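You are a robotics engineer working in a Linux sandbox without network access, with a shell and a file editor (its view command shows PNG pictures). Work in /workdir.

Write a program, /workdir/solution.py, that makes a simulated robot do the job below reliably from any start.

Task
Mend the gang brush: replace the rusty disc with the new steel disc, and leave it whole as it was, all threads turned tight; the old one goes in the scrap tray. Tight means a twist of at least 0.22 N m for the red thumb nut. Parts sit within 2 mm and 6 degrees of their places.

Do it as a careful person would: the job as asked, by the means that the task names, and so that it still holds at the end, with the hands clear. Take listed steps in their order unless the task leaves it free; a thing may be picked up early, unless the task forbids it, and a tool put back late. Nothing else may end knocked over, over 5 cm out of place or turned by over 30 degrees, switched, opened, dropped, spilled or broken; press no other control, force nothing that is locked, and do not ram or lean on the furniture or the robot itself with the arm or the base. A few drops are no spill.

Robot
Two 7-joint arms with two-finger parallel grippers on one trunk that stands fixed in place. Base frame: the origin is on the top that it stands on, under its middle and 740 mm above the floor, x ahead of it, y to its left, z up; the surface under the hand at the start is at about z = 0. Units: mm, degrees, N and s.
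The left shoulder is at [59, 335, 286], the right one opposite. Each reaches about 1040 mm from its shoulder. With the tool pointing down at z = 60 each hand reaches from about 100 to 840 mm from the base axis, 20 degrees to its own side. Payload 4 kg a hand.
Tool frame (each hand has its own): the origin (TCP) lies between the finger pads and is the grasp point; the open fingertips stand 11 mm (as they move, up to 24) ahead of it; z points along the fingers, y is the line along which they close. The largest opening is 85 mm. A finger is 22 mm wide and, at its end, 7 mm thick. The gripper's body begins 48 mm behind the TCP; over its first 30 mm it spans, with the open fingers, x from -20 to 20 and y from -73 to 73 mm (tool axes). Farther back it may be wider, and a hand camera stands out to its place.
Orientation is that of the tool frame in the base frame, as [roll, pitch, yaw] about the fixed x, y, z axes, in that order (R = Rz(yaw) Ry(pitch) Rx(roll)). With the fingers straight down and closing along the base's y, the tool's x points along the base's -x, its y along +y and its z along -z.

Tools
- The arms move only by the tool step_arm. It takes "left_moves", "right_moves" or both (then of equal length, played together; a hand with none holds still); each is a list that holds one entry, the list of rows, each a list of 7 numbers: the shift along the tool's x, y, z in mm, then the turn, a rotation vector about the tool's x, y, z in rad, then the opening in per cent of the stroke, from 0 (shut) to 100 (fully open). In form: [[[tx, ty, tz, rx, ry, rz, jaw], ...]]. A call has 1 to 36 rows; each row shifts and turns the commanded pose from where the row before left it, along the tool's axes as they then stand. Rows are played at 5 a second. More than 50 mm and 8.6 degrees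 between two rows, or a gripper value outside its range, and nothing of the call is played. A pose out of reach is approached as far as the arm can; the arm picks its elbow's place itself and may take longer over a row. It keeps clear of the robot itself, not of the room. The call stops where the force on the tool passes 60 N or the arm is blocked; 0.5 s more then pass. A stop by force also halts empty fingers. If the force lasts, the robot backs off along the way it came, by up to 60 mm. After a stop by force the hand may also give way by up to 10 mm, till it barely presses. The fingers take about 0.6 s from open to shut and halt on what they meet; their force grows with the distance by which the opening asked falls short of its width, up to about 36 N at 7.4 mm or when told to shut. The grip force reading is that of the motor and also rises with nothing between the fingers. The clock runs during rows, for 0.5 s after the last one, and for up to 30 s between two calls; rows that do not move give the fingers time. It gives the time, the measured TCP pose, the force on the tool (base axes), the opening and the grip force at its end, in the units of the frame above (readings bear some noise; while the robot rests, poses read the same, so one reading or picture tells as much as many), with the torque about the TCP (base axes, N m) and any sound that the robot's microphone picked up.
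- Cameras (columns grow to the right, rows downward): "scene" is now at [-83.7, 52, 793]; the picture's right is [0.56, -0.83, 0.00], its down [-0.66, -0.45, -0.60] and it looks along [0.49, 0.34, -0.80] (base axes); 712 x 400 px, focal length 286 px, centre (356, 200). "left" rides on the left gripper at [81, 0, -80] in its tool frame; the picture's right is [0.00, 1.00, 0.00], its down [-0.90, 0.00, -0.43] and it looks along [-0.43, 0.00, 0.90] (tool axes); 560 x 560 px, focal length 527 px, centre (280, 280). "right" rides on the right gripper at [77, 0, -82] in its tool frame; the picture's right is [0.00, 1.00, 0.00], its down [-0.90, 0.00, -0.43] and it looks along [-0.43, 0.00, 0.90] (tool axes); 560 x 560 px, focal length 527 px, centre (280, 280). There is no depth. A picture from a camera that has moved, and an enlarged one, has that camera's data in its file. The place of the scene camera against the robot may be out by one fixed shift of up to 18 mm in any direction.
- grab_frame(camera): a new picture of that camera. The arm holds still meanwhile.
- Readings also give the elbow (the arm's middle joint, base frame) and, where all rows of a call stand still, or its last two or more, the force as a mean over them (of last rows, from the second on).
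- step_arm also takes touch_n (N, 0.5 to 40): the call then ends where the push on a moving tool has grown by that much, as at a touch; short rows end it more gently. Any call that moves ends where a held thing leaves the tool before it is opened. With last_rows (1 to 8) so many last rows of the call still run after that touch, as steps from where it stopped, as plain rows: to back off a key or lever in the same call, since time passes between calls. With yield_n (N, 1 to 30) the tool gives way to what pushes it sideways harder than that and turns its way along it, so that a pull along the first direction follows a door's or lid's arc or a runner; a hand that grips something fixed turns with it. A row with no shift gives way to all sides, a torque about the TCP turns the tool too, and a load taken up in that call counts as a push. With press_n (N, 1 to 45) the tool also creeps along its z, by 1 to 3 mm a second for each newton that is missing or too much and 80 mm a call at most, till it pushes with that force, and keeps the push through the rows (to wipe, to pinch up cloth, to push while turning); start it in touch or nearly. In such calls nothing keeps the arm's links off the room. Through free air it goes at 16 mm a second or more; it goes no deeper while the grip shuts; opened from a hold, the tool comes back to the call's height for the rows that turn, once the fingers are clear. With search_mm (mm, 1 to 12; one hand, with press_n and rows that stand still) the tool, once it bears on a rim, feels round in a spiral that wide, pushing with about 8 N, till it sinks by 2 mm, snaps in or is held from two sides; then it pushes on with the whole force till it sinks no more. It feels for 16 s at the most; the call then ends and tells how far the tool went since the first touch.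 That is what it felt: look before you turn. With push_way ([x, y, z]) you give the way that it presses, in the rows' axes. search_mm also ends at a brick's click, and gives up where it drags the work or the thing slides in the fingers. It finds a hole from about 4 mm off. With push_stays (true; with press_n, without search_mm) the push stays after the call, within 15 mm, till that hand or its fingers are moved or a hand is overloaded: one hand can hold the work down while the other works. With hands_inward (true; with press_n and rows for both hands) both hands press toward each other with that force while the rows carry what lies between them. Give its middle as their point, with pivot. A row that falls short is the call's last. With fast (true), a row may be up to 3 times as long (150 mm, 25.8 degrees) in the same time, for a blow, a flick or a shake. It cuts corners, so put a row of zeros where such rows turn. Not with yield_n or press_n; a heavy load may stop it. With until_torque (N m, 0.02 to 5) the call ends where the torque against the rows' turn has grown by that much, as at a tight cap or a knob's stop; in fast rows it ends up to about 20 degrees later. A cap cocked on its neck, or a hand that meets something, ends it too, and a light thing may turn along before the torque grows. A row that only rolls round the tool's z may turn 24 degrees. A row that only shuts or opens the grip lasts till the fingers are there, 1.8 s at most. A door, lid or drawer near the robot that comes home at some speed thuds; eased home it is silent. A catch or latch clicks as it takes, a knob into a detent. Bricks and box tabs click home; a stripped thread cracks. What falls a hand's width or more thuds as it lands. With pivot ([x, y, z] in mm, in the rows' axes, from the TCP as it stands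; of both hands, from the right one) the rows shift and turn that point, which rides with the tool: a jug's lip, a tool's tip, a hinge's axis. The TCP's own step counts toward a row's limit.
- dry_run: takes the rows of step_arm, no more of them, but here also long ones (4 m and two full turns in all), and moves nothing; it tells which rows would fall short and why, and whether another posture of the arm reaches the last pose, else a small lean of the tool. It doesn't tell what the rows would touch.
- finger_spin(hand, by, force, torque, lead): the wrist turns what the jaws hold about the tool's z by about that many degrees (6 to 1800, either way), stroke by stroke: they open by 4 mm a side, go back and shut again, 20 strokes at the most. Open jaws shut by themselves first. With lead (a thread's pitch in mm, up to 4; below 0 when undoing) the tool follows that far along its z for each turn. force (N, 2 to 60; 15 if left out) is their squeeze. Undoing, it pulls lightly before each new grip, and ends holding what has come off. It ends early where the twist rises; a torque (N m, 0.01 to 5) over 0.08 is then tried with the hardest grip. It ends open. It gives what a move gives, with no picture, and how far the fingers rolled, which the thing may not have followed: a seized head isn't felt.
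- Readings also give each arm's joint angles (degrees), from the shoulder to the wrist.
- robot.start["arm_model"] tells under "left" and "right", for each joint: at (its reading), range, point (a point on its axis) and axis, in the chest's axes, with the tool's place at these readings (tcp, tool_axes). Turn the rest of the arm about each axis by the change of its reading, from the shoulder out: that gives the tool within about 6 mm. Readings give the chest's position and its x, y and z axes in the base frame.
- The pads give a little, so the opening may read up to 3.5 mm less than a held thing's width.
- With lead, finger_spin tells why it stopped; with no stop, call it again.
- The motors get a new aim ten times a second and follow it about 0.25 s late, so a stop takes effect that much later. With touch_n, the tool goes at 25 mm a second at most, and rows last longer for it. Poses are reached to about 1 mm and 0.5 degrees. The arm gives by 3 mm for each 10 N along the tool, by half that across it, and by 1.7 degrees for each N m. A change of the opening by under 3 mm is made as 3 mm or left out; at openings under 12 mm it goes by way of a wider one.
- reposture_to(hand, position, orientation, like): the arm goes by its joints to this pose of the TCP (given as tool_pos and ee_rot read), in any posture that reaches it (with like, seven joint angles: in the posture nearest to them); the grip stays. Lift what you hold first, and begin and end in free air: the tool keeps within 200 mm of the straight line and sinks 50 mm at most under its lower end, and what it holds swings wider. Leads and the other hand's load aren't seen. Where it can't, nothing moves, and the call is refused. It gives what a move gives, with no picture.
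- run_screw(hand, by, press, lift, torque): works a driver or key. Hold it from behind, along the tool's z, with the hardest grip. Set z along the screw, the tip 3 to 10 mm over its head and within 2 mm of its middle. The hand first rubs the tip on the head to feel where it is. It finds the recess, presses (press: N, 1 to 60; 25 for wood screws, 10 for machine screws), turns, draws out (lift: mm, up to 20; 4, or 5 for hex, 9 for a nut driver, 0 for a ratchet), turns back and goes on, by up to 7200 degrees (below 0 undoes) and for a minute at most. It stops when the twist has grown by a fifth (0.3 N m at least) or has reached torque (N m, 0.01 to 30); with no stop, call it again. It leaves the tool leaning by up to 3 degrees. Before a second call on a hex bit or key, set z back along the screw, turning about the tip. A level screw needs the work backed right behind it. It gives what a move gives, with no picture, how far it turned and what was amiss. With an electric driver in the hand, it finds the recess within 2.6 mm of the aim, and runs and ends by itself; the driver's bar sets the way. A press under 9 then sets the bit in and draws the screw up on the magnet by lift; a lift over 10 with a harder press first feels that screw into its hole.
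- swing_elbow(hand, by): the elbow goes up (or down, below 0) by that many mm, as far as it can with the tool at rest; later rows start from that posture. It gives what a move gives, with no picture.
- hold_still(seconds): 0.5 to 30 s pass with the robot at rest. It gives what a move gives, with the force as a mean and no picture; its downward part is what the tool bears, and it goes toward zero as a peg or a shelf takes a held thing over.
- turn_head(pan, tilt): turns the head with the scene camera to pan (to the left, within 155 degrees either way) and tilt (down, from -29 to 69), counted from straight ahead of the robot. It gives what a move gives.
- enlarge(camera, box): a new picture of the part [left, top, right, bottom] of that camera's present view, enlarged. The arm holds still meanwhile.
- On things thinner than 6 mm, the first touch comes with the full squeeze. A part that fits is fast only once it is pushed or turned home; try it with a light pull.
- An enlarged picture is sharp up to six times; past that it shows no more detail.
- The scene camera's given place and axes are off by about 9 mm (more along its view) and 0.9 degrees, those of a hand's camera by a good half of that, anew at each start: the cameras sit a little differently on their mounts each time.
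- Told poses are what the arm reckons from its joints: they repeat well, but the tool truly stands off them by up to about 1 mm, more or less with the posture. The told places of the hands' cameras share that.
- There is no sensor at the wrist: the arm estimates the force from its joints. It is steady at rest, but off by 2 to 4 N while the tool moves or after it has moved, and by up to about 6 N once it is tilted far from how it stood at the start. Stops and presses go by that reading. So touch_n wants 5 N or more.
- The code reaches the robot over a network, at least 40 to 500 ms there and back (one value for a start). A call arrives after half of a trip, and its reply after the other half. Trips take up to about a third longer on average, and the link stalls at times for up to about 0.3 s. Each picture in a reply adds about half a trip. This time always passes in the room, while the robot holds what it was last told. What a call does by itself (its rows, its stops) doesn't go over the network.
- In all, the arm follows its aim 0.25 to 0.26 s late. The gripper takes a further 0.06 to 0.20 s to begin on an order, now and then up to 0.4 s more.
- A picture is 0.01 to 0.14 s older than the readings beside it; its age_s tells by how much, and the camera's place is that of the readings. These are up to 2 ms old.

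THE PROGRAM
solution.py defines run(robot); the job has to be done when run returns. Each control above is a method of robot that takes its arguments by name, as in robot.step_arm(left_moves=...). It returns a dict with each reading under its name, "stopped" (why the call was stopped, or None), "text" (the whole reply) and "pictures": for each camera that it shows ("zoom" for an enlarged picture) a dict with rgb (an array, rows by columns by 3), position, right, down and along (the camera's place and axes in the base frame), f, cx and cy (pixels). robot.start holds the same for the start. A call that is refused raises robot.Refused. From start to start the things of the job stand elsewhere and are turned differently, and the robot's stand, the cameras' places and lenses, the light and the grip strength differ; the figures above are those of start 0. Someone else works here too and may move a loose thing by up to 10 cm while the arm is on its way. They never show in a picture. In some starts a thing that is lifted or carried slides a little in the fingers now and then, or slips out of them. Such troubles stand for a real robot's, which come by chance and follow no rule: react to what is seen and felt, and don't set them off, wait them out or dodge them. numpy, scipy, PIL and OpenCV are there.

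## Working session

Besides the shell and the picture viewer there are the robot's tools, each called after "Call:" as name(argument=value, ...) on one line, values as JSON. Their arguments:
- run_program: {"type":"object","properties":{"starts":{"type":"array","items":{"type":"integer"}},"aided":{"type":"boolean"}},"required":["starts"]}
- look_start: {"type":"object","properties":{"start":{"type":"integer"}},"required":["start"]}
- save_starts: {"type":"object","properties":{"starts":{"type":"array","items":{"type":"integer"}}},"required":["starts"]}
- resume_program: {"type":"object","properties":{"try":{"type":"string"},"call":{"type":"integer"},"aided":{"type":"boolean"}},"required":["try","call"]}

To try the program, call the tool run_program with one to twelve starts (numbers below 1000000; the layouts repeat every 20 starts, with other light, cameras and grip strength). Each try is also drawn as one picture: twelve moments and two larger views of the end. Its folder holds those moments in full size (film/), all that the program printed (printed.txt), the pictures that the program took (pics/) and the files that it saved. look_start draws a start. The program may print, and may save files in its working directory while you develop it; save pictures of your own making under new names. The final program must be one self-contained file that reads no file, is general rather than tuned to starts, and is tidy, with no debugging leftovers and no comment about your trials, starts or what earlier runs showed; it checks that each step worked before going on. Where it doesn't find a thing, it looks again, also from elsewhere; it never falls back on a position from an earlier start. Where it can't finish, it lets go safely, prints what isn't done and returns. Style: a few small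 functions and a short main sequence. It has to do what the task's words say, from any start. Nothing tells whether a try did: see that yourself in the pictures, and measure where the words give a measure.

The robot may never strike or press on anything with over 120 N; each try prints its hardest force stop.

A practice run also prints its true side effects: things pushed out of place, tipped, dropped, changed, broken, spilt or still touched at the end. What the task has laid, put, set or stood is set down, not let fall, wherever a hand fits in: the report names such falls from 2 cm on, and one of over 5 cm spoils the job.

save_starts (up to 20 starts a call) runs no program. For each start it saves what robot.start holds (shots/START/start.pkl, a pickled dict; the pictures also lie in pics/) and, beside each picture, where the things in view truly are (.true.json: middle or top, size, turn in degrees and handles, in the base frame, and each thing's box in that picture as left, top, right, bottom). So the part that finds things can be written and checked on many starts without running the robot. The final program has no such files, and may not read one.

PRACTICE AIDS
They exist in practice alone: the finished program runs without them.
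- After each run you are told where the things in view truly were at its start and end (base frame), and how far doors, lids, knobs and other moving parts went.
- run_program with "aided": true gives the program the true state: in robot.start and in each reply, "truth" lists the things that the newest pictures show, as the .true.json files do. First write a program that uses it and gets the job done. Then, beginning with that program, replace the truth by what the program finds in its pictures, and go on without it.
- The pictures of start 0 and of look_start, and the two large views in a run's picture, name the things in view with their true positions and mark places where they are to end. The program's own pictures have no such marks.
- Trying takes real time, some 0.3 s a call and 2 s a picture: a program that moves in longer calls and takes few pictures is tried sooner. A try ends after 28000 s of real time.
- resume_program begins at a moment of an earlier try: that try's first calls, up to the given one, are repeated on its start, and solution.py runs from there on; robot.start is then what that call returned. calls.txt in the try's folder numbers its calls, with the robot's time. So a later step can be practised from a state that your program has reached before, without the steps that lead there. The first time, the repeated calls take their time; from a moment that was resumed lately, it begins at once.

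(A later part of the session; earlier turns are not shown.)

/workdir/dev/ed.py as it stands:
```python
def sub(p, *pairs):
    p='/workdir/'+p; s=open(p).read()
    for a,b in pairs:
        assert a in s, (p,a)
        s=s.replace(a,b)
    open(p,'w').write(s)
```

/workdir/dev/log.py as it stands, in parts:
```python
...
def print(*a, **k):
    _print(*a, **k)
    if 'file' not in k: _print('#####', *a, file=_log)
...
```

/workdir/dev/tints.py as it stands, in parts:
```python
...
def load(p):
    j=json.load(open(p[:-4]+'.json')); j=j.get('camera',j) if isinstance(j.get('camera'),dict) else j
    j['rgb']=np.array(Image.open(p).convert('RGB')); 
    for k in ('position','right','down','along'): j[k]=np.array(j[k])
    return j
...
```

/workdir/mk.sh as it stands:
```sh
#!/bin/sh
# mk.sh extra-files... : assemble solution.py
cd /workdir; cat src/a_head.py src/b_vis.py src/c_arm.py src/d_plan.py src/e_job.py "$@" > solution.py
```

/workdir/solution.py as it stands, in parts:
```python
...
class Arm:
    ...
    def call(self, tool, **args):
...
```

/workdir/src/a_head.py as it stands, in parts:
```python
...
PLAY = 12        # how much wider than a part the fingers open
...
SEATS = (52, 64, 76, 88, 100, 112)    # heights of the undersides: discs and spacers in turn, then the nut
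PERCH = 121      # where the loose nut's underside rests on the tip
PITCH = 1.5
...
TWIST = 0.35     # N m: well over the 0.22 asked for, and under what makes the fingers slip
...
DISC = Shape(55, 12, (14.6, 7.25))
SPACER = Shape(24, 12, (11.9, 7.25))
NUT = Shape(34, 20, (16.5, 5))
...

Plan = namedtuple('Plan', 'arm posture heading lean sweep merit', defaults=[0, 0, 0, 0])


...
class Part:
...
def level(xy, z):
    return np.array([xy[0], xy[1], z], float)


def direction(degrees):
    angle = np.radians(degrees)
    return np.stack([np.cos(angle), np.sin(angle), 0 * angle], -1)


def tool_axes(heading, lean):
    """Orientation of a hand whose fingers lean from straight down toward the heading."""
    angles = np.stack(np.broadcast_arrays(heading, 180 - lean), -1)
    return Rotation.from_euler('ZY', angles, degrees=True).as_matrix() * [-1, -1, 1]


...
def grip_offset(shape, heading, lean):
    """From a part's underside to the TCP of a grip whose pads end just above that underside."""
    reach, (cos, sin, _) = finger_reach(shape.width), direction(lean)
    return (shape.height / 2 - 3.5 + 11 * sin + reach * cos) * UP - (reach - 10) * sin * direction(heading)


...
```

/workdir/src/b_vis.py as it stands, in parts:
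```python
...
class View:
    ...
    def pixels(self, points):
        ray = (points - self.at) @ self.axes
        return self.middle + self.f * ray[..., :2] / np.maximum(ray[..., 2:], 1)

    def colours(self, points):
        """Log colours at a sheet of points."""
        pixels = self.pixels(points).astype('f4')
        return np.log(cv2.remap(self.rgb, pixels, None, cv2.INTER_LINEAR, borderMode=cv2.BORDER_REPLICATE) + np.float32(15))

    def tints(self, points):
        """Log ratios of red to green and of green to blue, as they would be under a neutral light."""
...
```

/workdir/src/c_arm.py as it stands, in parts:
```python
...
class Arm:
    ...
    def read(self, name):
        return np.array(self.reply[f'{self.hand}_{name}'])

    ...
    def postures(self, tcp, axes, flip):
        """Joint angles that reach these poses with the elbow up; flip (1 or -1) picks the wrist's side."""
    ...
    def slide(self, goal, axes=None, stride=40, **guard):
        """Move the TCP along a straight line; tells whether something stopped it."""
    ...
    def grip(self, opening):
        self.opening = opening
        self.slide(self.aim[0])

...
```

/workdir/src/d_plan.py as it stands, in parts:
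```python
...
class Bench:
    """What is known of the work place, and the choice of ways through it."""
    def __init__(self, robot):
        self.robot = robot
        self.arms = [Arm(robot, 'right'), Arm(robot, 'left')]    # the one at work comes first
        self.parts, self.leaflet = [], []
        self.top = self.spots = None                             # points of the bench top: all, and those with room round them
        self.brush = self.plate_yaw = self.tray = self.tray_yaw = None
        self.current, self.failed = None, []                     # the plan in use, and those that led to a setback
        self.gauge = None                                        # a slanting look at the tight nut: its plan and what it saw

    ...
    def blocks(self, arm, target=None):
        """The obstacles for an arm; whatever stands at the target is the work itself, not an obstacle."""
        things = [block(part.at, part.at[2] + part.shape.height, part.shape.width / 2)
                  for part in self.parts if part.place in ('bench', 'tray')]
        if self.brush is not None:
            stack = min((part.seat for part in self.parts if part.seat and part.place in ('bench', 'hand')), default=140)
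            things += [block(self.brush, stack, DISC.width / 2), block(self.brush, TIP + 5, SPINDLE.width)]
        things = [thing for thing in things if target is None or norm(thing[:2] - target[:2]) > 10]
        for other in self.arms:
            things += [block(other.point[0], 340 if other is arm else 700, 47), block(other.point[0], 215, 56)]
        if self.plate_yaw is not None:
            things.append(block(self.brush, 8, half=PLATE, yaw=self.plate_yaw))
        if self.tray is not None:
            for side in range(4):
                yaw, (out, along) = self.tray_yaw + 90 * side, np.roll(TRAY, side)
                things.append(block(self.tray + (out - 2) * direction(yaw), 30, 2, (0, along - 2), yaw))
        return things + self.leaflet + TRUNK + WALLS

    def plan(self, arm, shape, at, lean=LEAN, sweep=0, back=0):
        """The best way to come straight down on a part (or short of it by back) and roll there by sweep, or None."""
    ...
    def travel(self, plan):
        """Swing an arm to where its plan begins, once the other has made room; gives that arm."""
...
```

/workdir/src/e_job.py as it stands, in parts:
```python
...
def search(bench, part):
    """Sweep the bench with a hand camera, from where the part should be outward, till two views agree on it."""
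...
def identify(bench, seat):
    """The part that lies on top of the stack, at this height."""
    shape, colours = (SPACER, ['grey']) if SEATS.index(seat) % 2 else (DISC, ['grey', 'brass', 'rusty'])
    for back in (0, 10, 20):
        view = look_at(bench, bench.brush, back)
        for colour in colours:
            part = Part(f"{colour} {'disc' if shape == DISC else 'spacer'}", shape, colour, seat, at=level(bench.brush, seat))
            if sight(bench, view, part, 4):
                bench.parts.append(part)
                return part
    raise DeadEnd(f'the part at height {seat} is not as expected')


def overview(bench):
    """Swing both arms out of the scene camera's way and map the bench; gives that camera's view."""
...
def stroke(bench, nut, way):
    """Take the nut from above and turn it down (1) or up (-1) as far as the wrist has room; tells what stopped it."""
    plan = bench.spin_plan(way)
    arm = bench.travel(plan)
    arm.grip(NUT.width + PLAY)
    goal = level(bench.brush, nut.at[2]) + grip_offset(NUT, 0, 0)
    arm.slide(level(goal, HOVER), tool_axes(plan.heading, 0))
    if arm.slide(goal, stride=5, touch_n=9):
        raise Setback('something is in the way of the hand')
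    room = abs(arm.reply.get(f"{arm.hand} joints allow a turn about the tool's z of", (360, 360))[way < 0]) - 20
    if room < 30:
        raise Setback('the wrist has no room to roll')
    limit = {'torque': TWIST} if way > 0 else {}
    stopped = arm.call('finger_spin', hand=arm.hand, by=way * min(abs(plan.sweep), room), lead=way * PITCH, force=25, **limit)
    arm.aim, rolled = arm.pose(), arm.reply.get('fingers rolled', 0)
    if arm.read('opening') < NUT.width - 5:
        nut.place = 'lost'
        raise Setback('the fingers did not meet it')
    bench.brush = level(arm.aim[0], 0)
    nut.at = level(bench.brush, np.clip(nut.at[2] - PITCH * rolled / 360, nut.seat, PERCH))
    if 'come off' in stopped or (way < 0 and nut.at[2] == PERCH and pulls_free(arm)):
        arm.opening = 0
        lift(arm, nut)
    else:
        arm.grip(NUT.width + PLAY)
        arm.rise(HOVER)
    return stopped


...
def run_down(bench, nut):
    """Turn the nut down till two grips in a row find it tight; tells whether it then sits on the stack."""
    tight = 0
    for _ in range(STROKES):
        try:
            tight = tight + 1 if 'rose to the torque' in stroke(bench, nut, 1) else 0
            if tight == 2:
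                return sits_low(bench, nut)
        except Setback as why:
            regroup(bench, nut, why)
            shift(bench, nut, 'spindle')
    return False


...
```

```bash
cd /workdir/dev; python - <<'E'
from ed import sub
sub('src/b_vis.py',('''        pixels = self.pixels(points).astype('f4')
        return np.log(cv2.remap(self.rgb, pixels, None, cv2.INTER_LINEAR, borderMode=cv2.BORDER_REPLICATE) + np.float32(15))
''','''        pixels = self.pixels(points).astype('f4')
        rgb = cv2.remap(self.rgb, pixels, None, cv2.INTER_LINEAR, borderMode=cv2.BORDER_REPLICATE)
        return np.log(rgb + np.float32(15))
'''))
sub('src/d_plan.py',('''        self.top = self.spots = None                             # points of the bench top: all, and those with room round them
''','''        self.top = self.spots = None                             # points of the bench top, and those with free room
'''),('''# a slanting look at the tight nut: its plan and what it saw''','''# a slanting look at the tight nut: plan and result'''),
('''            stack = min((part.seat for part in self.parts if part.seat and part.place in ('bench', 'hand')), default=140)
''','''            empty = [part.seat for part in self.parts if part.seat and part.place in ('bench', 'hand')]
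            stack = min(empty, default=PERCH + NUT.height)
'''))
sub('src/e_job.py',('''    shape, colours = (SPACER, ['grey']) if SEATS.index(seat) % 2 else (DISC, ['grey', 'brass', 'rusty'])
''','''    shape, names = (SPACER, SPACERS) if SEATS.index(seat) % 2 else (DISC, DISCS)
'''),('''        for colour in colours:
            part = Part(f"{colour} {'disc' if shape == DISC else 'spacer'}", shape, colour, seat, at=level(bench.brush, seat))
''','''        for colour, name in names.items():
            part = Part(name, shape, colour, seat, at=level(bench.brush, seat))
'''),('''    limit = {'torque': TWIST} if way > 0 else {}
    stopped = arm.call('finger_spin', hand=arm.hand, by=way * min(abs(plan.sweep), room), lead=way * PITCH, force=25, **limit)
''','''    by, limit = way * min(abs(plan.sweep), room), {'torque': TWIST} if way > 0 else {}
    stopped = arm.call('finger_spin', hand=arm.hand, by=by, lead=way * PITCH, force=25, **limit)
'''),("if tight == 2:","if tight >= 2:"))
sub('src/a_head.py',("\nPlan = namedtuple","DISCS = {'grey': 'steel disc', 'brass': 'brass disc', 'rusty': 'rusty disc'}\nSPACERS = {'grey': 'spacer'}\n\nPlan = namedtuple"))
E
cd ..; sh mk.sh; awk 'length>120' solution.py; sed -n 1,62p solution.py; sed -n '/^def identify/,/^def overview/p' solution.py; python -c "import solution"
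```

```text
"""Mend the gang brush: undo the nut, unstack, swap the rusty disc for the new one, restack, tighten."""
from collections import namedtuple
from contextlib import suppress
from dataclasses import dataclass

import cv2
import numpy as np
from numpy.linalg import norm
from scipy import ndimage
from scipy.optimize import minimize
from scipy.signal import fftconvolve
from scipy.spatial.transform import Rotation

UP = np.array([0., 0., 1.])
LEAN = 40        # leaning so far, the hand clears the spindle and its camera is straight over the grip
HOVER = 180      # height of the TCP between moves
PLAY = 12        # how much wider than a part the fingers open
TIP = 127        # height of the spindle's tip
SEATS = (52, 64, 76, 88, 100, 112)    # heights of the undersides: discs and spacers in turn, then the nut
PERCH = 121      # where the loose nut's underside rests on the tip
PITCH = 1.5
STROKES = 50     # more than the whole thread takes
TWIST = 0.35     # N m: well over the 0.22 asked for, and under what makes the fingers slip
REST = {'left': (-135, 15, 0, 60, 0, 60, 0), 'right': (50, 0, 0, 60, 0, 60, 0)}

Shape = namedtuple('Shape', 'width height rings')    # rings: radii of the edges on its upper face
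DISC = Shape(55, 12, (14.6, 7.25))
SPACER = Shape(24, 12, (11.9, 7.25))
NUT = Shape(34, 20, (16.5, 5))
SPINDLE = Shape(12, 0, (4,))
PLATE = np.array([55, 32])                           # half sides of the brush's foot
TRAY = np.array([65, 55])
LEAFLET = 420                                        # width of the standing leaflet
WOOD = (.2, .28)                                     # the bench's tint under a neutral light
TINTS = {'grey': (0, 0), 'brass': (.21, .63), 'rusty': (.34, .18), 'red': (.84, .07)}
DISCS = {'grey': 'steel disc', 'brass': 'brass disc', 'rusty': 'rusty disc'}
SPACERS = {'grey': 'spacer'}

Plan = namedtuple('Plan', 'arm posture heading lean sweep merit', defaults=[0, 0, 0, 0])


@dataclass(eq=False)
class Part:
    name: str
    shape: Shape
    colour: str
    seat: float               # height of its underside on the finished brush
    place: str = 'spindle'    # or 'bench', 'tray', 'hand', 'lost'
    at: np.ndarray = None     # middle of its underside


class Setback(Exception):
    """A step did not work out."""


class Moved(Setback):
    """A part is no longer where it was left."""


class DeadEnd(Exception):
    """There is nothing left to try."""

def identify(bench, seat):
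    """The part that lies on top of the stack, at this height."""
    shape, names = (SPACER, SPACERS) if SEATS.index(seat) % 2 else (DISC, DISCS)
    for back in (0, 10, 20):
        view = look_at(bench, bench.brush, back)
        for colour, name in names.items():
            part = Part(name, shape, colour, seat, at=level(bench.brush, seat))
            if sight(bench, view, part, 4):
                bench.parts.append(part)
                return part
    raise DeadEnd(f'the part at height {seat} is not as expected')


def overview(bench):
```

Call:
run_program(starts=[100,101,102,103,104,105])

```text
start 100: the program ran to its end; ended at 1344 s after 584 calls; force stops 0; side effects: none; picture: runs/027_start100/film.png
truly, at the start (base frame, mm): steel disc middle [185.0, 386.0, 6.0], turned -80.0 degrees; brass disc middle [255.0, 354.0, 82.0], turned -135.0 degrees; steel disc middle [255.0, 354.0, 106.0], turned -135.0 degrees; red thumb nut middle [255.0, 354.0, 122.0], turned -135.0 degrees; rusty disc middle [255.0, 354.0, 58.0], turned -135.0 degrees; scrap top [361.0, 530.0, 4.0], turned -135.0 degrees; leaflet middle [366.0, 200.0, 133.0], turned -126.0 degrees; scrap tray middle [361.0, 530.0, 15.0], turned -135.0 degrees; brass impeller middle [629.0, 629.0, 9.0], turned -135.0 degrees; seal carton middle [544.0, 714.0, 10.0], turned -51.0 degrees
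truly, at the end (base frame, mm): steel disc middle [255.0, 354.0, 58.0], turned -80.0 degrees; brass disc middle [255.0, 353.0, 82.0], turned -135.0 degrees; steel disc middle [255.0, 353.0, 106.0], turned -135.0 degrees; red thumb nut middle [255.0, 354.0, 122.0], turned -9.0 degrees; rusty disc middle [362.0, 529.0, 10.0], turned -95.0 degrees; scrap top [361.0, 530.0, 4.0], turned -135.0 degrees
truly, parts that move: brown mailer right inner wall turns from 90 (shut) to 0 (open) degrees: 0 at the start, 0 to 0 on the way, 0 at the end; brown mailer right outer wall turns from 90 (shut) to 0 (open) degrees: -0 at the start, -0 to -0 on the way, -0 at the end; brown mailer right back ear turns from 90 (shut) to 0 (open) degrees: 0 at the start, 0 to 0 on the way, 0 at the end; brown mailer right front ear turns from 90 (shut) to 0 (open) degrees: -0 at the start, -0 to -0 on the way, -0 at the end
nut: no clear way for the left arm
nut: no clear way for the left arm
nut: reposture_to was refused: it found no way there; nothing moved
The brush is mended.

start 101: the program ran to its end; ended at 1352 s after 578 calls; force stops 0; side effects: none; picture: runs/027_start101/film.png
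truly, at the start (base frame, mm): steel disc middle [138.0, 165.0, 6.0], turned 139.0 degrees; brass disc middle [184.0, 283.0, 82.0], turned -135.0 degrees; steel disc middle [184.0, 283.0, 106.0], turned -135.0 degrees; red thumb nut middle [184.0, 283.0, 122.0], turned -135.0 degrees; rusty disc middle [184.0, 283.0, 58.0], turned -135.0 degrees; scrap top [290.0, 460.0, 4.0], turned -135.0 degrees; leaflet middle [389.0, 60.0, 133.0], turned -119.0 degrees; scrap tray middle [290.0, 460.0, 15.0], turned -135.0 degrees; brass impeller middle [559.0, 559.0, 9.0], turned -135.0 degrees; seal carton middle [474.0, 643.0, 10.0], turned -51.0 degrees
truly, at the end (base frame, mm): steel disc middle [184.0, 283.0, 58.0], turned 128.0 degrees; brass disc middle [184.0, 283.0, 82.0], turned -136.0 degrees; steel disc middle [184.0, 283.0, 106.0], turned -137.0 degrees; red thumb nut middle [184.0, 283.0, 122.0], turned 12.0 degrees; rusty disc middle [293.0, 461.0, 10.0], turned -147.0 degrees; scrap top [290.0, 460.0, 4.0], turned -135.0 degrees
truly, parts that move: brown mailer right inner wall turns from 90 (shut) to 0 (open) degrees: 0 at the start, 0 to 0 on the way, 0 at the end; brown mailer right wall top turns from 90 (shut) to 0 (open) degrees: 0 at the start, 0 to 0 on the way, 0 at the end; brown mailer right outer wall turns from 90 (shut) to 0 (open) degrees: -0 at the start, -0 to -0 on the way, -0 at the end
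nut: reposture_to was refused: it found no way there; nothing moved
The brush is mended.

start 102: the program ran to its end; ended at 1291 s after 557 calls; force stops 0; side effects: none; picture: runs/027_start102/film.png
truly, at the start (base frame, mm): steel disc middle [187.0, 400.0, 6.0], turned 102.0 degrees; brass disc middle [325.0, 424.0, 82.0], turned -135.0 degrees; steel disc middle [325.0, 424.0, 106.0], turned -135.0 degrees; red thumb nut middle [325.0, 424.0, 122.0], turned -135.0 degrees; rusty disc middle [325.0, 424.0, 58.0], turned -135.0 degrees; scrap top [431.0, 601.0, 4.0], turned -135.0 degrees; leaflet middle [587.0, 259.0, 133.0], turned -119.0 degrees; scrap tray middle [431.0, 601.0, 15.0], turned -135.0 degrees
truly, at the end (base frame, mm): steel disc middle [325.0, 424.0, 58.0], turned -38.0 degrees; brass disc middle [325.0, 424.0, 82.0], turned -135.0 degrees; steel disc middle [325.0, 425.0, 106.0], turned -130.0 degrees; red thumb nut middle [325.0, 424.0, 122.0], turned -84.0 degrees; rusty disc middle [431.0, 605.0, 10.0], turned -125.0 degrees; scrap top [431.0, 601.0, 4.0], turned -135.0 degrees
truly, parts that move: brown mailer right inner wall turns from 90 (shut) to 0 (open) degrees: 0 at the start, 0 to 0 on the way, 0 at the end; brown mailer right outer wall turns from 90 (shut) to 0 (open) degrees: -0 at the start, -0 to -0 on the way, -0 at the end; brown mailer right back ear turns from 90 (shut) to 0 (open) degrees: 0 at the start, 0 to 0 on the way, 0 at the end
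steel disc: the fingers do not hold it
spacer: the fingers do not hold it
The brush is mended.

start 103: the program ran to its end; ended at 1379 s after 579 calls; force stops 0; side effects: none; picture: runs/027_start103/film.png
truly, at the start (base frame, mm): steel disc middle [291.0, 542.0, 6.0], turned -66.0 degrees; brass disc middle [325.0, 424.0, 82.0], turned -135.0 degrees; steel disc middle [325.0, 424.0, 106.0], turned -135.0 degrees; red thumb nut middle [325.0, 424.0, 122.0], turned -135.0 degrees; rusty disc middle [325.0, 424.0, 58.0], turned -135.0 degrees; scrap top [431.0, 601.0, 4.0], turned -135.0 degrees; leaflet middle [447.0, 195.0, 133.0], turned -127.0 degrees; scrap tray middle [431.0, 601.0, 15.0], turned -135.0 degrees
truly, at the end (base frame, mm): steel disc middle [326.0, 424.0, 58.0], turned -136.0 degrees; brass disc middle [325.0, 425.0, 82.0], turned -136.0 degrees; steel disc middle [326.0, 424.0, 106.0], turned -135.0 degrees; red thumb nut middle [325.0, 424.0, 122.0], turned 12.0 degrees; rusty disc middle [432.0, 603.0, 10.0], turned -110.0 degrees; scrap top [431.0, 601.0, 4.0], turned -135.0 degrees
truly, parts that move: brown mailer right inner wall turns from 90 (shut) to 0 (open) degrees: 0 at the start, 0 to 0 on the way, 0 at the end; brown mailer right wall top turns from 90 (shut) to 0 (open) degrees: 0 at the start, 0 to 0 on the way, 0 at the end; brown mailer right back ear turns from 90 (shut) to 0 (open) degrees: 0 at the start, 0 to 0 on the way, 0 at the end; brown mailer right lid wing turns from 90 (shut) to 0 (open) degrees: 0 at the start, 0 to 0 on the way, 0 at the end; brown mailer right outer wall turns from 90 (shut) to 0 (open) degrees: -0 at the start, -0 to -0 on the way, -0 at the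 end; brown mailer right front ear turns from 90 (shut) to 0 (open) degrees: -0 at the start, -0 to -0 on the way, -0 at the end
The brush is mended.

start 104: the program ran to its end; ended at 1437 s after 567 calls; force stops 0; side effects: none; picture: runs/027_start104/film.png
truly, at the start (base frame, mm): steel disc middle [147.0, 184.0, 6.0], turned 48.0 degrees; brass disc middle [184.0, 283.0, 82.0], turned -135.0 degrees; steel disc middle [184.0, 283.0, 106.0], turned -135.0 degrees; red thumb nut middle [184.0, 283.0, 122.0], turned -135.0 degrees; rusty disc middle [184.0, 283.0, 58.0], turned -135.0 degrees; scrap top [290.0, 460.0, 4.0], turned -135.0 degrees; leaflet middle [448.0, 94.0, 133.0], turned -116.0 degrees; scrap tray middle [290.0, 460.0, 15.0], turned -135.0 degrees; seal carton middle [474.0, 643.0, 10.0], turned -51.0 degrees; brass impeller middle [559.0, 559.0, 9.0], turned -135.0 degrees
truly, at the end (base frame, mm): steel disc middle [184.0, 283.0, 58.0], turned 47.0 degrees; brass disc middle [184.0, 283.0, 82.0], turned -136.0 degrees; steel disc middle [184.0, 283.0, 106.0], turned -135.0 degrees; red thumb nut middle [184.0, 283.0, 122.0], turned -61.0 degrees; rusty disc middle [288.0, 462.0, 10.0], turned -146.0 degrees; scrap top [290.0, 460.0, 4.0], turned -135.0 degrees
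truly, parts that move: brown mailer right inner wall turns from 90 (shut) to 0 (open) degrees: 0 at the start, 0 to 0 on the way, 0 at the end; brown mailer right wall top turns from 90 (shut) to 0 (open) degrees: 0 at the start, 0 to 0 on the way, 0 at the end; brown mailer right outer wall turns from 90 (shut) to 0 (open) degrees: -0 at the start, -0 to -0 on the way, -0 at the end
spacer: it is not where it was
nut: reposture_to was refused: it found no way there; nothing moved
The brush is mended.

start 105: the program ran to its end; ended at 1289 s after 554 calls; force stops 0; side effects: none; picture: runs/027_start105/film.png
truly, at the start (base frame, mm): steel disc middle [14.0, 186.0, 6.0], turned -57.0 degrees; brass disc middle [113.0, 212.0, 82.0], turned -135.0 degrees; steel disc middle [113.0, 212.0, 106.0], turned -135.0 degrees; red thumb nut middle [113.0, 212.0, 122.0], turned -135.0 degrees; rusty disc middle [113.0, 212.0, 58.0], turned -135.0 degrees; scrap top [219.0, 389.0, 4.0], turned -135.0 degrees; leaflet middle [337.0, -5.0, 133.0], turned -136.0 degrees; seal carton middle [403.0, 573.0, 10.0], turned -51.0 degrees; brass impeller middle [488.0, 488.0, 9.0], turned -135.0 degrees; scrap tray middle [219.0, 389.0, 15.0], turned -135.0 degrees; brown mailer right inner wall middle [508.0, 632.0, 2.0], turned to 0.0 degrees (shut 90.0, open 0.0); brown mailer right wall top middle [532.0, 656.0, 2.0], turned to 0.0 degrees (shut 90.0, open 0.0); brown mailer right outer wall middle [556.0, 681.0, 2.0], turned to -0.0 degrees (shut 90.0, open 0.0)
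truly, at the end (base frame, mm): steel disc middle [113.0, 212.0, 58.0], turned -57.0 degrees; brass disc middle [113.0, 212.0, 82.0], turned -134.0 degrees; steel disc middle [113.0, 212.0, 106.0], turned -134.0 degrees; red thumb nut middle [113.0, 212.0, 122.0], turned -148.0 degrees; rusty disc middle [218.0, 389.0, 10.0], turned -134.0 degrees; scrap top [219.0, 389.0, 4.0], turned -135.0 degrees
truly, parts that move: brown mailer right inner wall turns from 90 (shut) to 0 (open) degrees: 0 at the start, 0 to 0 on the way, 0 at the end; brown mailer right wall top turns from 90 (shut) to 0 (open) degrees: 0 at the start, 0 to 0 on the way, 0 at the end; brown mailer right outer wall turns from 90 (shut) to 0 (open) degrees: -0 at the start, -0 to -0 on the way, -0 at the end
The brush is mended.
```

View /workdir/runs/027_start102/film.png

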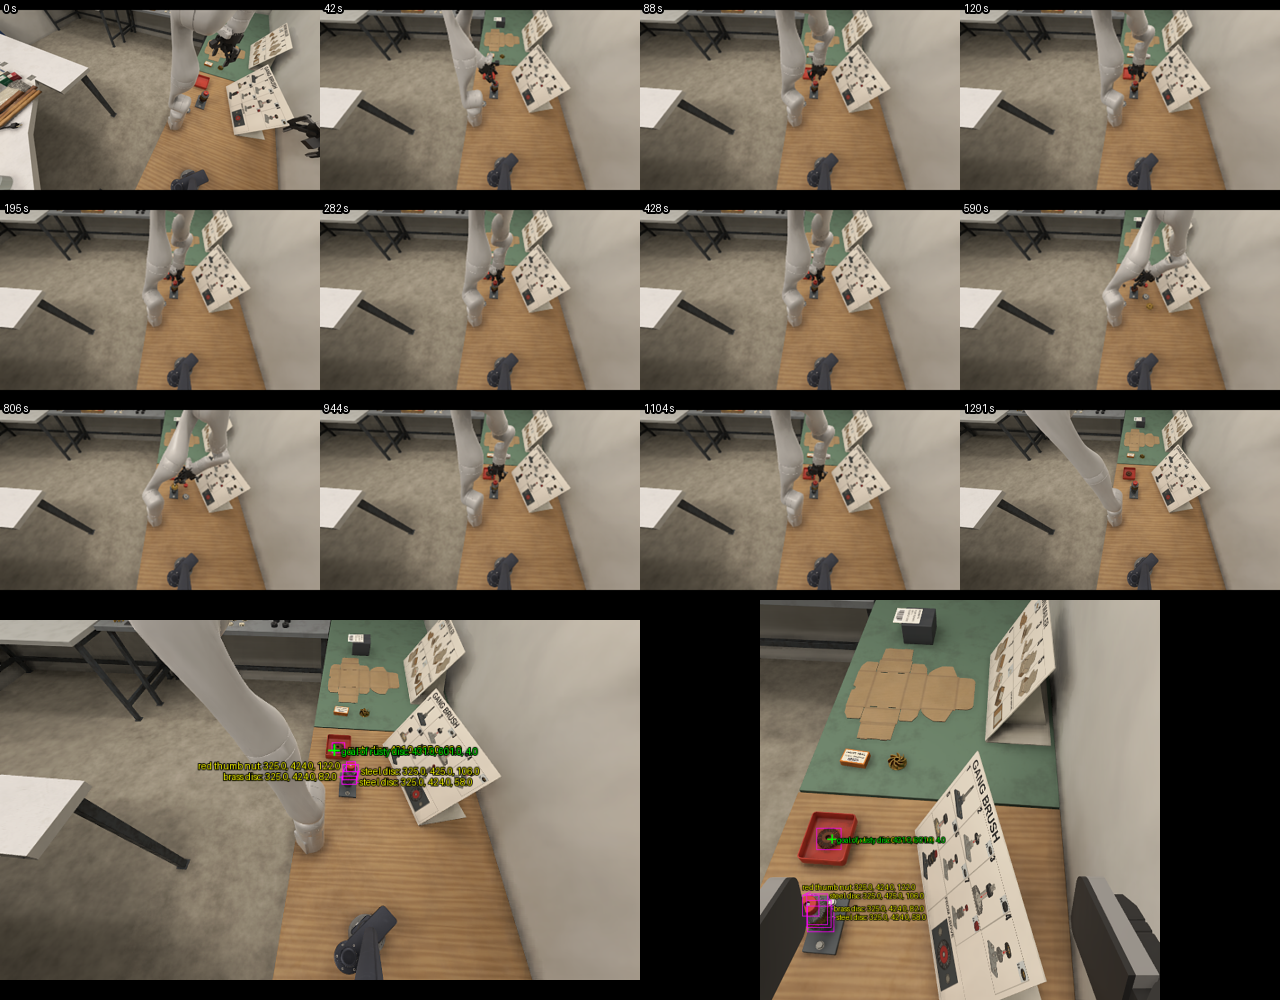

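```bash
cd /workdir; cp solution.py dev/clean_v1.py; head -5 runs/027_start102/calls.txt; ls runs/027_start102
```

```text
1 3.4 s step_arm
2 4.4 s step_arm
3 7.9 s reposture_to
4 11.4 s reposture_to
5 14.9 s reposture_to
calls.txt
film
film.png
pics
printed.txt
solution.py
```

Call:
run_program(starts=[110,111,112,113,115,117])

```text
start 110: the program ran to its end; ended at 1312 s after 598 calls; force stops 0; side effects: none; picture: runs/028_start110/film.png
truly, at the start (base frame, mm): brass disc middle [255.0, 354.0, 82.0], turned -135.0 degrees; steel disc middle [255.0, 354.0, 106.0], turned -135.0 degrees; red thumb nut middle [255.0, 354.0, 122.0], turned -135.0 degrees; rusty disc middle [255.0, 354.0, 58.0], turned -135.0 degrees; scrap top [361.0, 530.0, 4.0], turned -135.0 degrees; scrap tray middle [361.0, 530.0, 15.0], turned -135.0 degrees; leaflet middle [555.0, 210.0, 133.0], turned -136.0 degrees
truly, at the end (base frame, mm): steel disc middle [255.0, 354.0, 58.0], turned -105.0 degrees; brass disc middle [255.0, 354.0, 82.0], turned 0.0 degrees; steel disc middle [254.0, 354.0, 106.0], turned -135.0 degrees; red thumb nut middle [255.0, 354.0, 122.0], turned -27.0 degrees; rusty disc middle [359.0, 530.0, 10.0], turned -125.0 degrees; scrap top [361.0, 530.0, 4.0], turned -135.0 degrees
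truly, parts that move: brown mailer right inner wall turns from 90 (shut) to 0 (open) degrees: 0 at the start, 0 to 0 on the way, 0 at the end; brown mailer right back ear turns from 90 (shut) to 0 (open) degrees: 0 at the start, 0 to 0 on the way, 0 at the end; brown mailer right outer wall turns from 90 (shut) to 0 (open) degrees: -0 at the start, -0 to -0 on the way, -0 at the end; brown mailer right lid wing turns from 90 (shut) to 0 (open) degrees: 0 at the start, 0 to 0 on the way, 0 at the end; brown mailer right front ear turns from 90 (shut) to 0 (open) degrees: -0 at the start, -0 to -0 on the way, -0 at the end
brass disc: it is not where it was
The brush is mended.

start 111: the program ran to its end; ended at 1036 s after 477 calls; force stops 0; side effects: none; picture: runs/028_start111/film.png
truly, at the start (base frame, mm): steel disc middle [117.0, 142.0, 6.0], turned 110.0 degrees; brass disc middle [219.0, 318.0, 82.0], turned -135.0 degrees; steel disc middle [219.0, 318.0, 106.0], turned -135.0 degrees; red thumb nut middle [219.0, 318.0, 122.0], turned -135.0 degrees; rusty disc middle [219.0, 318.0, 58.0], turned -135.0 degrees; scrap top [325.0, 495.0, 4.0], turned -135.0 degrees; leaflet middle [448.0, 150.0, 133.0], turned -134.0 degrees; scrap tray middle [325.0, 495.0, 15.0], turned -135.0 degrees; seal carton middle [509.0, 679.0, 10.0], turned -51.0 degrees; brass impeller middle [594.0, 594.0, 9.0], turned -135.0 degrees
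truly, at the end (base frame, mm): steel disc middle [219.0, 319.0, 58.0], turned 89.0 degrees; black spacer middle [219.0, 319.0, 70.0], turned -135.0 degrees; brass disc middle [616.0, 743.0, 9.0], turned 170.0 degrees; black spacer middle [273.0, 231.0, 6.0], turned 95.0 degrees; steel disc middle [108.0, 231.0, 6.0], turned -135.0 degrees; red thumb nut middle [191.0, 188.0, 10.0], turned -85.0 degrees; rusty disc middle [326.0, 496.0, 10.0], turned 169.0 degrees; scrap top [325.0, 495.0, 4.0], turned -135.0 degrees
truly, parts that move: brown mailer right inner wall turns from 90 (shut) to 0 (open) degrees: 0 at the start, 0 to 0 on the way, 0 at the end; brown mailer right wall top turns from 90 (shut) to 0 (open) degrees: 0 at the start, -0.1 to 0 on the way, -0.1 at the end; brown mailer right outer wall turns from 90 (shut) to 0 (open) degrees: -0 at the start, -0 to 0.1 on the way, 0.1 at the end; brown mailer right back ear turns from 90 (shut) to 0 (open) degrees: 0 at the start, 0 to 0 on the way, -0 at the end; brown mailer right front ear turns from 90 (shut) to 0 (open) degrees: -0 at the start, -0 to -0 on the way, -0 at the end; brown mailer right lid wing turns from 90 (shut) to 0 (open) degrees: 0 at the start, 0 to 0 on the way, 0 at the end; brown mailer front wall turns from 90 (shut) to 0 (open) degrees: 0 at the start, 0 to 0 on the way, 0 at the end
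brass disc: the fingers do not hold it
brass disc: stopped (right hand): the held thing left the tool; the commanded pose is now the measured one
Not done: the brass disc is nowhere to be seen. nut: bench; new disc: spindle; steel disc: bench; spacer: bench; brass disc: lost; spacer: spindle; rusty disc: tray;

start 112: the program ran to its end; ended at 1310 s after 552 calls; force stops 0; side effects: none; picture: runs/028_start112/film.png
truly, at the start (base frame, mm): steel disc middle [206.0, 368.0, 6.0], turned -86.0 degrees; brass disc middle [396.0, 495.0, 82.0], turned -135.0 degrees; steel disc middle [396.0, 495.0, 106.0], turned -135.0 degrees; red thumb nut middle [396.0, 495.0, 122.0], turned -135.0 degrees; rusty disc middle [396.0, 495.0, 58.0], turned -135.0 degrees; scrap top [502.0, 672.0, 4.0], turned -135.0 degrees; scrap tray middle [502.0, 672.0, 15.0], turned -135.0 degrees; leaflet middle [520.0, 228.0, 133.0], turned -125.0 degrees
truly, at the end (base frame, mm): steel disc middle [396.0, 495.0, 58.0], turned -176.0 degrees; brass disc middle [396.0, 495.0, 82.0], turned -137.0 degrees; steel disc middle [396.0, 495.0, 106.0], turned -137.0 degrees; red thumb nut middle [396.0, 495.0, 122.0], turned -114.0 degrees; rusty disc middle [503.0, 672.0, 10.0], turned -166.0 degrees; scrap top [502.0, 672.0, 4.0], turned -135.0 degrees
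truly, parts that move: brown mailer right inner wall turns from 90 (shut) to 0 (open) degrees: 0 at the start, 0 to 0 on the way, 0 at the end; brown mailer right outer wall turns from 90 (shut) to 0 (open) degrees: -0 at the start, -0 to -0 on the way, -0 at the end
The brush is mended.

start 113: the program ran to its end; ended at 1323 s after 612 calls; force stops 0; side effects: none; picture: runs/028_start113/film.png
truly, at the start (base frame, mm): steel disc middle [236.0, 475.0, 6.0], turned 19.0 degrees; brass disc middle [255.0, 354.0, 82.0], turned -135.0 degrees; steel disc middle [255.0, 354.0, 106.0], turned -135.0 degrees; red thumb nut middle [255.0, 354.0, 122.0], turned -135.0 degrees; rusty disc middle [255.0, 354.0, 58.0], turned -135.0 degrees; scrap top [361.0, 530.0, 4.0], turned -135.0 degrees; scrap tray middle [361.0, 530.0, 15.0], turned -135.0 degrees; leaflet middle [467.0, 225.0, 133.0], turned -134.0 degrees; seal carton middle [544.0, 714.0, 10.0], turned -51.0 degrees; brass impeller middle [629.0, 629.0, 9.0], turned -135.0 degrees
truly, at the end (base frame, mm): steel disc middle [254.0, 354.0, 58.0], turned -51.0 degrees; brass disc middle [254.0, 353.0, 82.0], turned -135.0 degrees; steel disc middle [254.0, 354.0, 106.0], turned -135.0 degrees; red thumb nut middle [255.0, 354.0, 122.0], turned 92.0 degrees; rusty disc middle [359.0, 530.0, 10.0], turned -105.0 degrees; scrap top [361.0, 530.0, 4.0], turned -135.0 degrees
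truly, parts that move: brown mailer right inner wall turns from 90 (shut) to 0 (open) degrees: 0 at the start, 0 to 0 on the way, 0 at the end; brown mailer right outer wall turns from 90 (shut) to 0 (open) degrees: -0 at the start, -0 to -0 on the way, -0 at the end; brown mailer right front ear turns from 90 (shut) to 0 (open) degrees: -0 at the start, -0 to -0 on the way, -0 at the end; brown mailer right back ear turns from 90 (shut) to 0 (open) degrees: 0 at the start, 0 to 0 on the way, 0 at the end; brown mailer right lid wing turns from 90 (shut) to 0 (open) degrees: 0 at the start, 0 to 0 on the way, 0 at the end
The brush is mended.

start 115: the program ran to its end; ended at 1022 s after 456 calls; force stops 0; side effects: none; picture: runs/028_start115/film.png
truly, at the start (base frame, mm): steel disc middle [44.0, 140.0, 6.0], turned 71.0 degrees; brass disc middle [148.0, 247.0, 82.0], turned -135.0 degrees; steel disc middle [148.0, 247.0, 106.0], turned -135.0 degrees; red thumb nut middle [148.0, 247.0, 122.0], turned -135.0 degrees; rusty disc middle [148.0, 247.0, 58.0], turned -135.0 degrees; scrap top [255.0, 424.0, 4.0], turned -135.0 degrees; leaflet middle [340.0, 6.0, 133.0], turned -136.0 degrees; seal carton middle [438.0, 608.0, 10.0], turned -51.0 degrees; brass impeller middle [523.0, 523.0, 9.0], turned -135.0 degrees; scrap tray middle [255.0, 424.0, 15.0], turned -135.0 degrees
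truly, at the end (base frame, mm): steel disc middle [148.0, 248.0, 58.0], turned 42.0 degrees; brass disc middle [149.0, 248.0, 82.0], turned -134.0 degrees; black spacer middle [71.0, 270.0, 6.0], turned -121.0 degrees; steel disc middle [148.0, 130.0, 6.0], turned -75.0 degrees; red thumb nut middle [270.0, 190.0, 10.0], turned -114.0 degrees; rusty disc middle [254.0, 426.0, 10.0], turned -145.0 degrees; scrap top [255.0, 424.0, 4.0], turned -135.0 degrees
truly, parts that move: brown mailer right inner wall turns from 90 (shut) to 0 (open) degrees: 0 at the start, 0 to 0 on the way, 0 at the end; brown mailer right wall top turns from 90 (shut) to 0 (open) degrees: 0 at the start, 0 to 0 on the way, 0 at the end; brown mailer right outer wall turns from 90 (shut) to 0 (open) degrees: -0 at the start, -0 to -0 on the way, -0 at the end
spacer: the fingers do not hold it
spacer: no arm gets there
spacer: no arm gets there
spacer: no arm gets there
spacer: no arm gets there
spacer: no arm gets there
spacer: no arm gets there
spacer: no arm gets there
spacer: no arm gets there
spacer: no arm gets there
spacer: no arm gets there
spacer: no arm gets there
spacer: no arm gets there
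spacer: no arm gets there
spacer: no arm gets there
spacer: no arm gets there
spacer: no arm gets there
spacer: no arm gets there
spacer: no arm gets there
spacer: no arm gets there
spacer: no arm gets there
spacer: no arm gets there
spacer: no arm gets there
spacer: no arm gets there
Not done: the spacer did not get to the spindle. nut: bench; new disc: spindle; steel disc: bench; spacer: bench; brass disc: spindle; spacer: spindle; rusty disc: tray;

start 117: the program ran to its end; ended at 1288 s after 592 calls; force stops 0; side effects: none; picture: runs/028_start117/film.png
truly, at the start (base frame, mm): brass disc middle [255.0, 354.0, 82.0], turned -135.0 degrees; steel disc middle [255.0, 354.0, 106.0], turned -135.0 degrees; red thumb nut middle [255.0, 354.0, 122.0], turned -135.0 degrees; rusty disc middle [255.0, 354.0, 58.0], turned -135.0 degrees; scrap top [361.0, 530.0, 4.0], turned -135.0 degrees; leaflet middle [471.0, 233.0, 133.0], turned -153.0 degrees; scrap tray middle [361.0, 530.0, 15.0], turned -135.0 degrees
truly, at the end (base frame, mm): steel disc middle [255.0, 353.0, 58.0], turned -135.0 degrees; brass disc middle [255.0, 353.0, 82.0], turned -136.0 degrees; steel disc middle [254.0, 353.0, 106.0], turned -136.0 degrees; red thumb nut middle [255.0, 354.0, 122.0], turned -116.0 degrees; rusty disc middle [358.0, 536.0, 10.0], turned -99.0 degrees; scrap top [361.0, 530.0, 4.0], turned -135.0 degrees
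truly, parts that move: brown mailer right inner wall turns from 90 (shut) to 0 (open) degrees: 0 at the start, 0 to 0 on the way, 0 at the end; brown mailer right outer wall turns from 90 (shut) to 0 (open) degrees: -0 at the start, -0 to -0 on the way, -0 at the end; brown mailer right back ear turns from 90 (shut) to 0 (open) degrees: 0 at the start, 0 to 0 on the way, 0 at the end; brown mailer right lid wing turns from 90 (shut) to 0 (open) degrees: 0 at the start, 0 to 0 on the way, 0 at the end; brown mailer right front ear turns from 90 (shut) to 0 (open) degrees: -0 at the start, -0 to -0 on the way, -0 at the end
nut: it has moved
The brush is mended.
```

```bash
cd /workdir/dev; cat > slips.py <<'E'
import re,glob,numpy as np
for f in sorted(glob.glob('../runs/01[0-9]*/log.txt')+glob.glob('../runs/02*/log.txt')):
    L=open(f).read().split('\n')[:1500]
    for i,l in enumerate(L):
        if 'left the tool' in l and not l.startswith('#'):
            g=re.match(r'\d+ [\d.]+ \(\d+\) (\w+) ([rl]) (\S+) \[(.*?)\]',l)
            if not g: continue
            name=next((x for x in L[i:i+3] if x.startswith('#####')),'')[6:].split(':')[0]
            prev=next(re.search(r'\[(.*?)\]',x)[1] for x in L[i-1::-1] if re.match(r'\d+ [\d.]+ \(',x))
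            key={'nut':'red thum','grey spacer':'black sp','spacer':'black sp','new disc':'steel di','grey disc':'steel di','brass disc':'brass di','rusty disc':'rusty di'}.get(name,'zzz')
            land=[]
            for x in L[i:i+60]:
                if 'take>grip' in x: break
                land+=re.findall(r"\('%s', (.*?)\)"%key,x)
            print(f[8:-8].replace('_start','/').ljust(7),name.ljust(11),g[1],'from',np.array(prev.split(),float).round().astype(int),'at',np.array(g[4].split(),float).round().astype(int),'->',land[-1:] )
E
python slips.py
```

```text
017/15  new disc    step from [ 52 140  25] at [ 51 139  99] -> ['44, 139, 6, 0']
017/15  brass disc  step from [154 112  25] at [154 112  85] -> []
019/6   grey disc   step from [-24 190  25] at [-24 190  92] -> ['-33, 190, 6, 0']
020/10  grey disc   step from [260 348 125] at [259 347 180] -> ['254, 354, 106, 0']
020/13  grey spacer repo from [226  66 236] at [281 306 217] -> ['290, 319, 6, 0']
020/13  brass disc  repo from [268  42 181] at [273  29 250] -> ['266, 93, 8, 177']
020/15  nut         step from [148 248 143] at [148 251 188] -> ['148, 247, 127, 0']
020/15  nut         step from [148 247 152] at [148 247 180] -> ['271, 190, 10, 0']
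024/13  nut         step from [403 397  32] at [403 396  91] -> ['397, 396, 10, 0']
024/22  rusty disc  step from [329 418  78] at [329 418 165] -> []
024/4   rusty disc  step from [188 276  77] at [187 276 132] -> []
024/4   nut         step from [271 181  32] at [272 181  91] -> ['269, 190, 10, 0']
024/4   nut         repo from [270 180 181] at [185 278 181] -> ['108, 297, 18, 138']
025/7   nut         step from [260 187  32] at [260 188 180] -> ['269, 193, 10, 0']
```

```bash
cd /workdir; python - <<'E'
import os,json,numpy as np
for run,rng in (('028_start111',(300,400)),('028_start115',(380,470))):
    C=[l.split() for l in open(f'runs/{run}/calls.txt')]
    pics=[c for c in C if c[3]=='grab_frame']
    P=sorted([p for p in os.listdir(f'runs/{run}/pics') if p.endswith('json') and not p.startswith('000')],key=lambda p:int(p.split('_')[0]))
    print(run,len(pics),len(P))
    print(' '.join('%s:%s%s'%(c[0],p.split('_')[0]+p.split('_')[1][0],np.array(json.load(open(f'runs/{run}/pics/'+p))['position']).round().astype(int).tolist()) for c,p in zip(pics,P) if rng[0]<=int(c[0])<=rng[1]).replace(', ',','))
E
```

```text
028_start111 87 87
301:345r[118,139,291] 303:347r[118,141,181] 311:355r[220,317,269] 315:359r[220,317,292] 322:367r[33,172,291] 324:369r[33,172,183] 334:379r[222,316,272] 338:383r[222,316,291] 343:389r[390,349,291] 345:391r[390,350,181] 353:399r[218,318,291] 355:401r[325,274,291] 357:403r[455,386,290] 361:407r[457,386,291] 363:409r[455,387,182] 374:422r[218,319,292] 376:424r[429,452,291] 378:426r[332,531,292] 380:428r[475,377,292] 382:430r[311,433,291] 384:432r[374,357,291] 387:435r[412,306,291] 389:437r[258,344,292] 391:439r[491,373,291] 394:443r[211,472,291] 396:445r[340,264,292] 399:448r[209,371,291]
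028_start115 49 49
381:435r[151,245,272] 385:439r[152,244,291] 391:445r[-51,170,291] 393:447r[-51,170,180] 403:458r[150,248,269] 407:462r[150,246,291] 413:468r[12,230,291] 415:470r[12,229,183] 425:480r[148,248,291] 427:482r[86,167,291] 429:484r[110,225,291]
```

View /workdir/runs/028_start111/film.png

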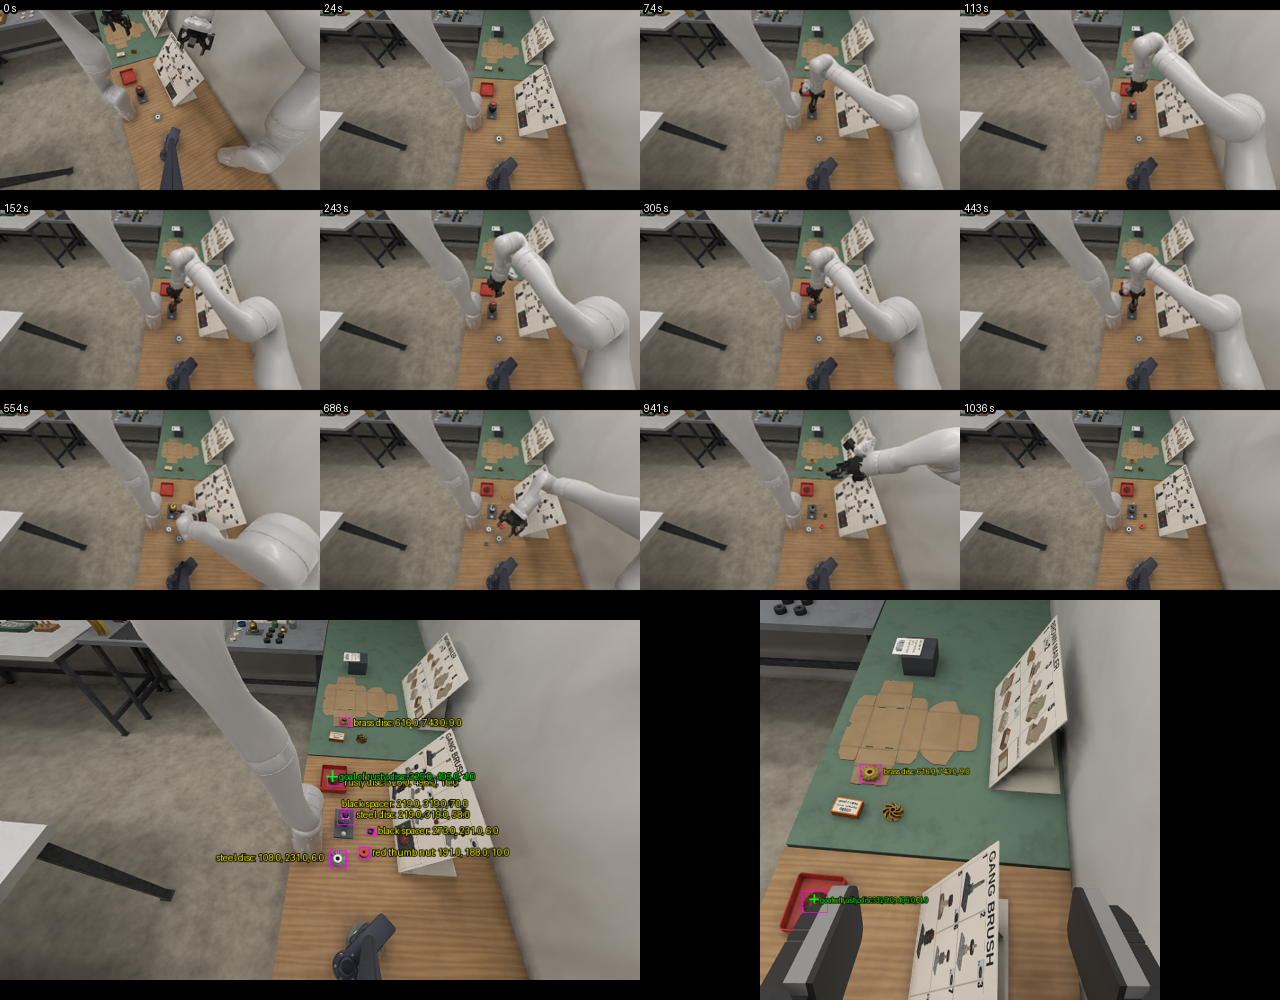

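```bash
cd /workdir; cat > dev/probe.py <<'E'


def run(robot):
    bench = Bench(robot); overview(bench)
    arm = bench.arms[0]; col = level(bench.arms[1].point[0], 0); print('column', col)
    first = True
    for heading, lean, shape in ((100, 40, SPACER), (100, 55, SPACER), (100, 65, SPACER), (130, 55, SPACER), (70, 55, SPACER), (130, 55, NUT), (130, 55, DISC), (130, 65, DISC)):
        at = col - 130 * direction(heading)
        tcp = level(at + grip_offset(shape, heading, lean), 200); axes = tool_axes(heading, lean)
        qs = [arm.postures(tcp[None], axes[None], f)[0] for f in (1, -1)]
        q = min(qs, key=lambda q: abs(q - arm.read('joint angles')).max() + 1000 * (abs(q) > arm.range[:, 1]).any())
        try:
            arm = bench.travel(Plan(arm, q)); arm.grip(shape.width + PLAY); arm.slide(tcp, axes)
        except Setback as e:
            print(heading, lean, 'no', e); continue
        down = (at + grip_offset(shape, heading, lean) - tcp) @ axes
        rows = [[*down.tolist(), 0, 0, 0, arm.opening / .85]] + [[*(5 * direction(heading) @ axes).tolist(), 0, 0, 0, arm.opening / .85]] * 18
        r = robot.dry_run(right_moves=[rows])
        print(heading, lean, shape.width, '|', r['text'][:420 if first else 260].replace('\n', ' / ')); first = False
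E
sh mk.sh dev/probe.py
```

```text
(no output)
```

Call:
run_program(starts=[12], aided=true)

```text
start 12: the program ran to its end; ended at 77 s after 50 calls; force stops 0; side effects: none; picture: runs/029_start12/film.png
truly, at the start (base frame, mm): steel disc middle [206.0, 368.0, 6.0], turned -86.0 degrees; brass disc middle [396.0, 495.0, 82.0], turned -135.0 degrees; steel disc middle [396.0, 495.0, 106.0], turned -135.0 degrees; red thumb nut middle [396.0, 495.0, 122.0], turned -135.0 degrees; rusty disc middle [396.0, 495.0, 58.0], turned -135.0 degrees; scrap top [502.0, 672.0, 4.0], turned -135.0 degrees; leaflet middle [520.0, 228.0, 133.0], turned -125.0 degrees; scrap tray middle [502.0, 672.0, 15.0], turned -135.0 degrees
truly, at the end (base frame, mm): steel disc middle [206.0, 368.0, 6.0], turned -86.0 degrees; brass disc middle [396.0, 495.0, 82.0], turned -135.0 degrees; steel disc middle [396.0, 495.0, 106.0], turned -135.0 degrees; red thumb nut middle [396.0, 495.0, 122.0], turned -135.0 degrees; rusty disc middle [396.0, 495.0, 58.0], turned -135.0 degrees; scrap top [502.0, 672.0, 4.0], turned -135.0 degrees; leaflet middle [520.0, 228.0, 133.0], turned -125.0 degrees
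column [ 60.  330.1   0. ]
100 40 24 | right hand would fall short: row 17, 18, 19 (row 17: the arm would meet the robot's body; short by 6.0 mm and 0.0 degrees; no clear posture reaches the last pose from here)
100 55 24 | right hand would fall short: row 18, 19 (row 18: the arm would meet the robot's body; short by 4.0 mm and 0.0 degrees; no clear posture reaches the last pose from here)
100 65 24 | every row is in reach
130 55 24 | right hand would fall short: row 18, 19 (row 18: the arm would meet the robot's body; short by 6.0 mm and 0.0 degrees; no clear posture reaches the last pose from here)
70 55 no reposture_to was refused: it found no way there; nothing moved
130 55 34 | right hand would fall short: row 17, 18, 19 (row 17: the arm would meet the robot's body; short by 5.0 mm and 0.0 degrees; no clear posture reaches the last pose from here)
130 55 55 | right hand would fall short: row 19 (row 19: the arm would meet the robot's body; short by 4.0 mm and 0.0 degrees; no clear posture reaches the last pose from here; it does with the tool turned by [8.0, 23.0, 17.0] degrees about the base axes)
130 65 55 | every row is in reach
```

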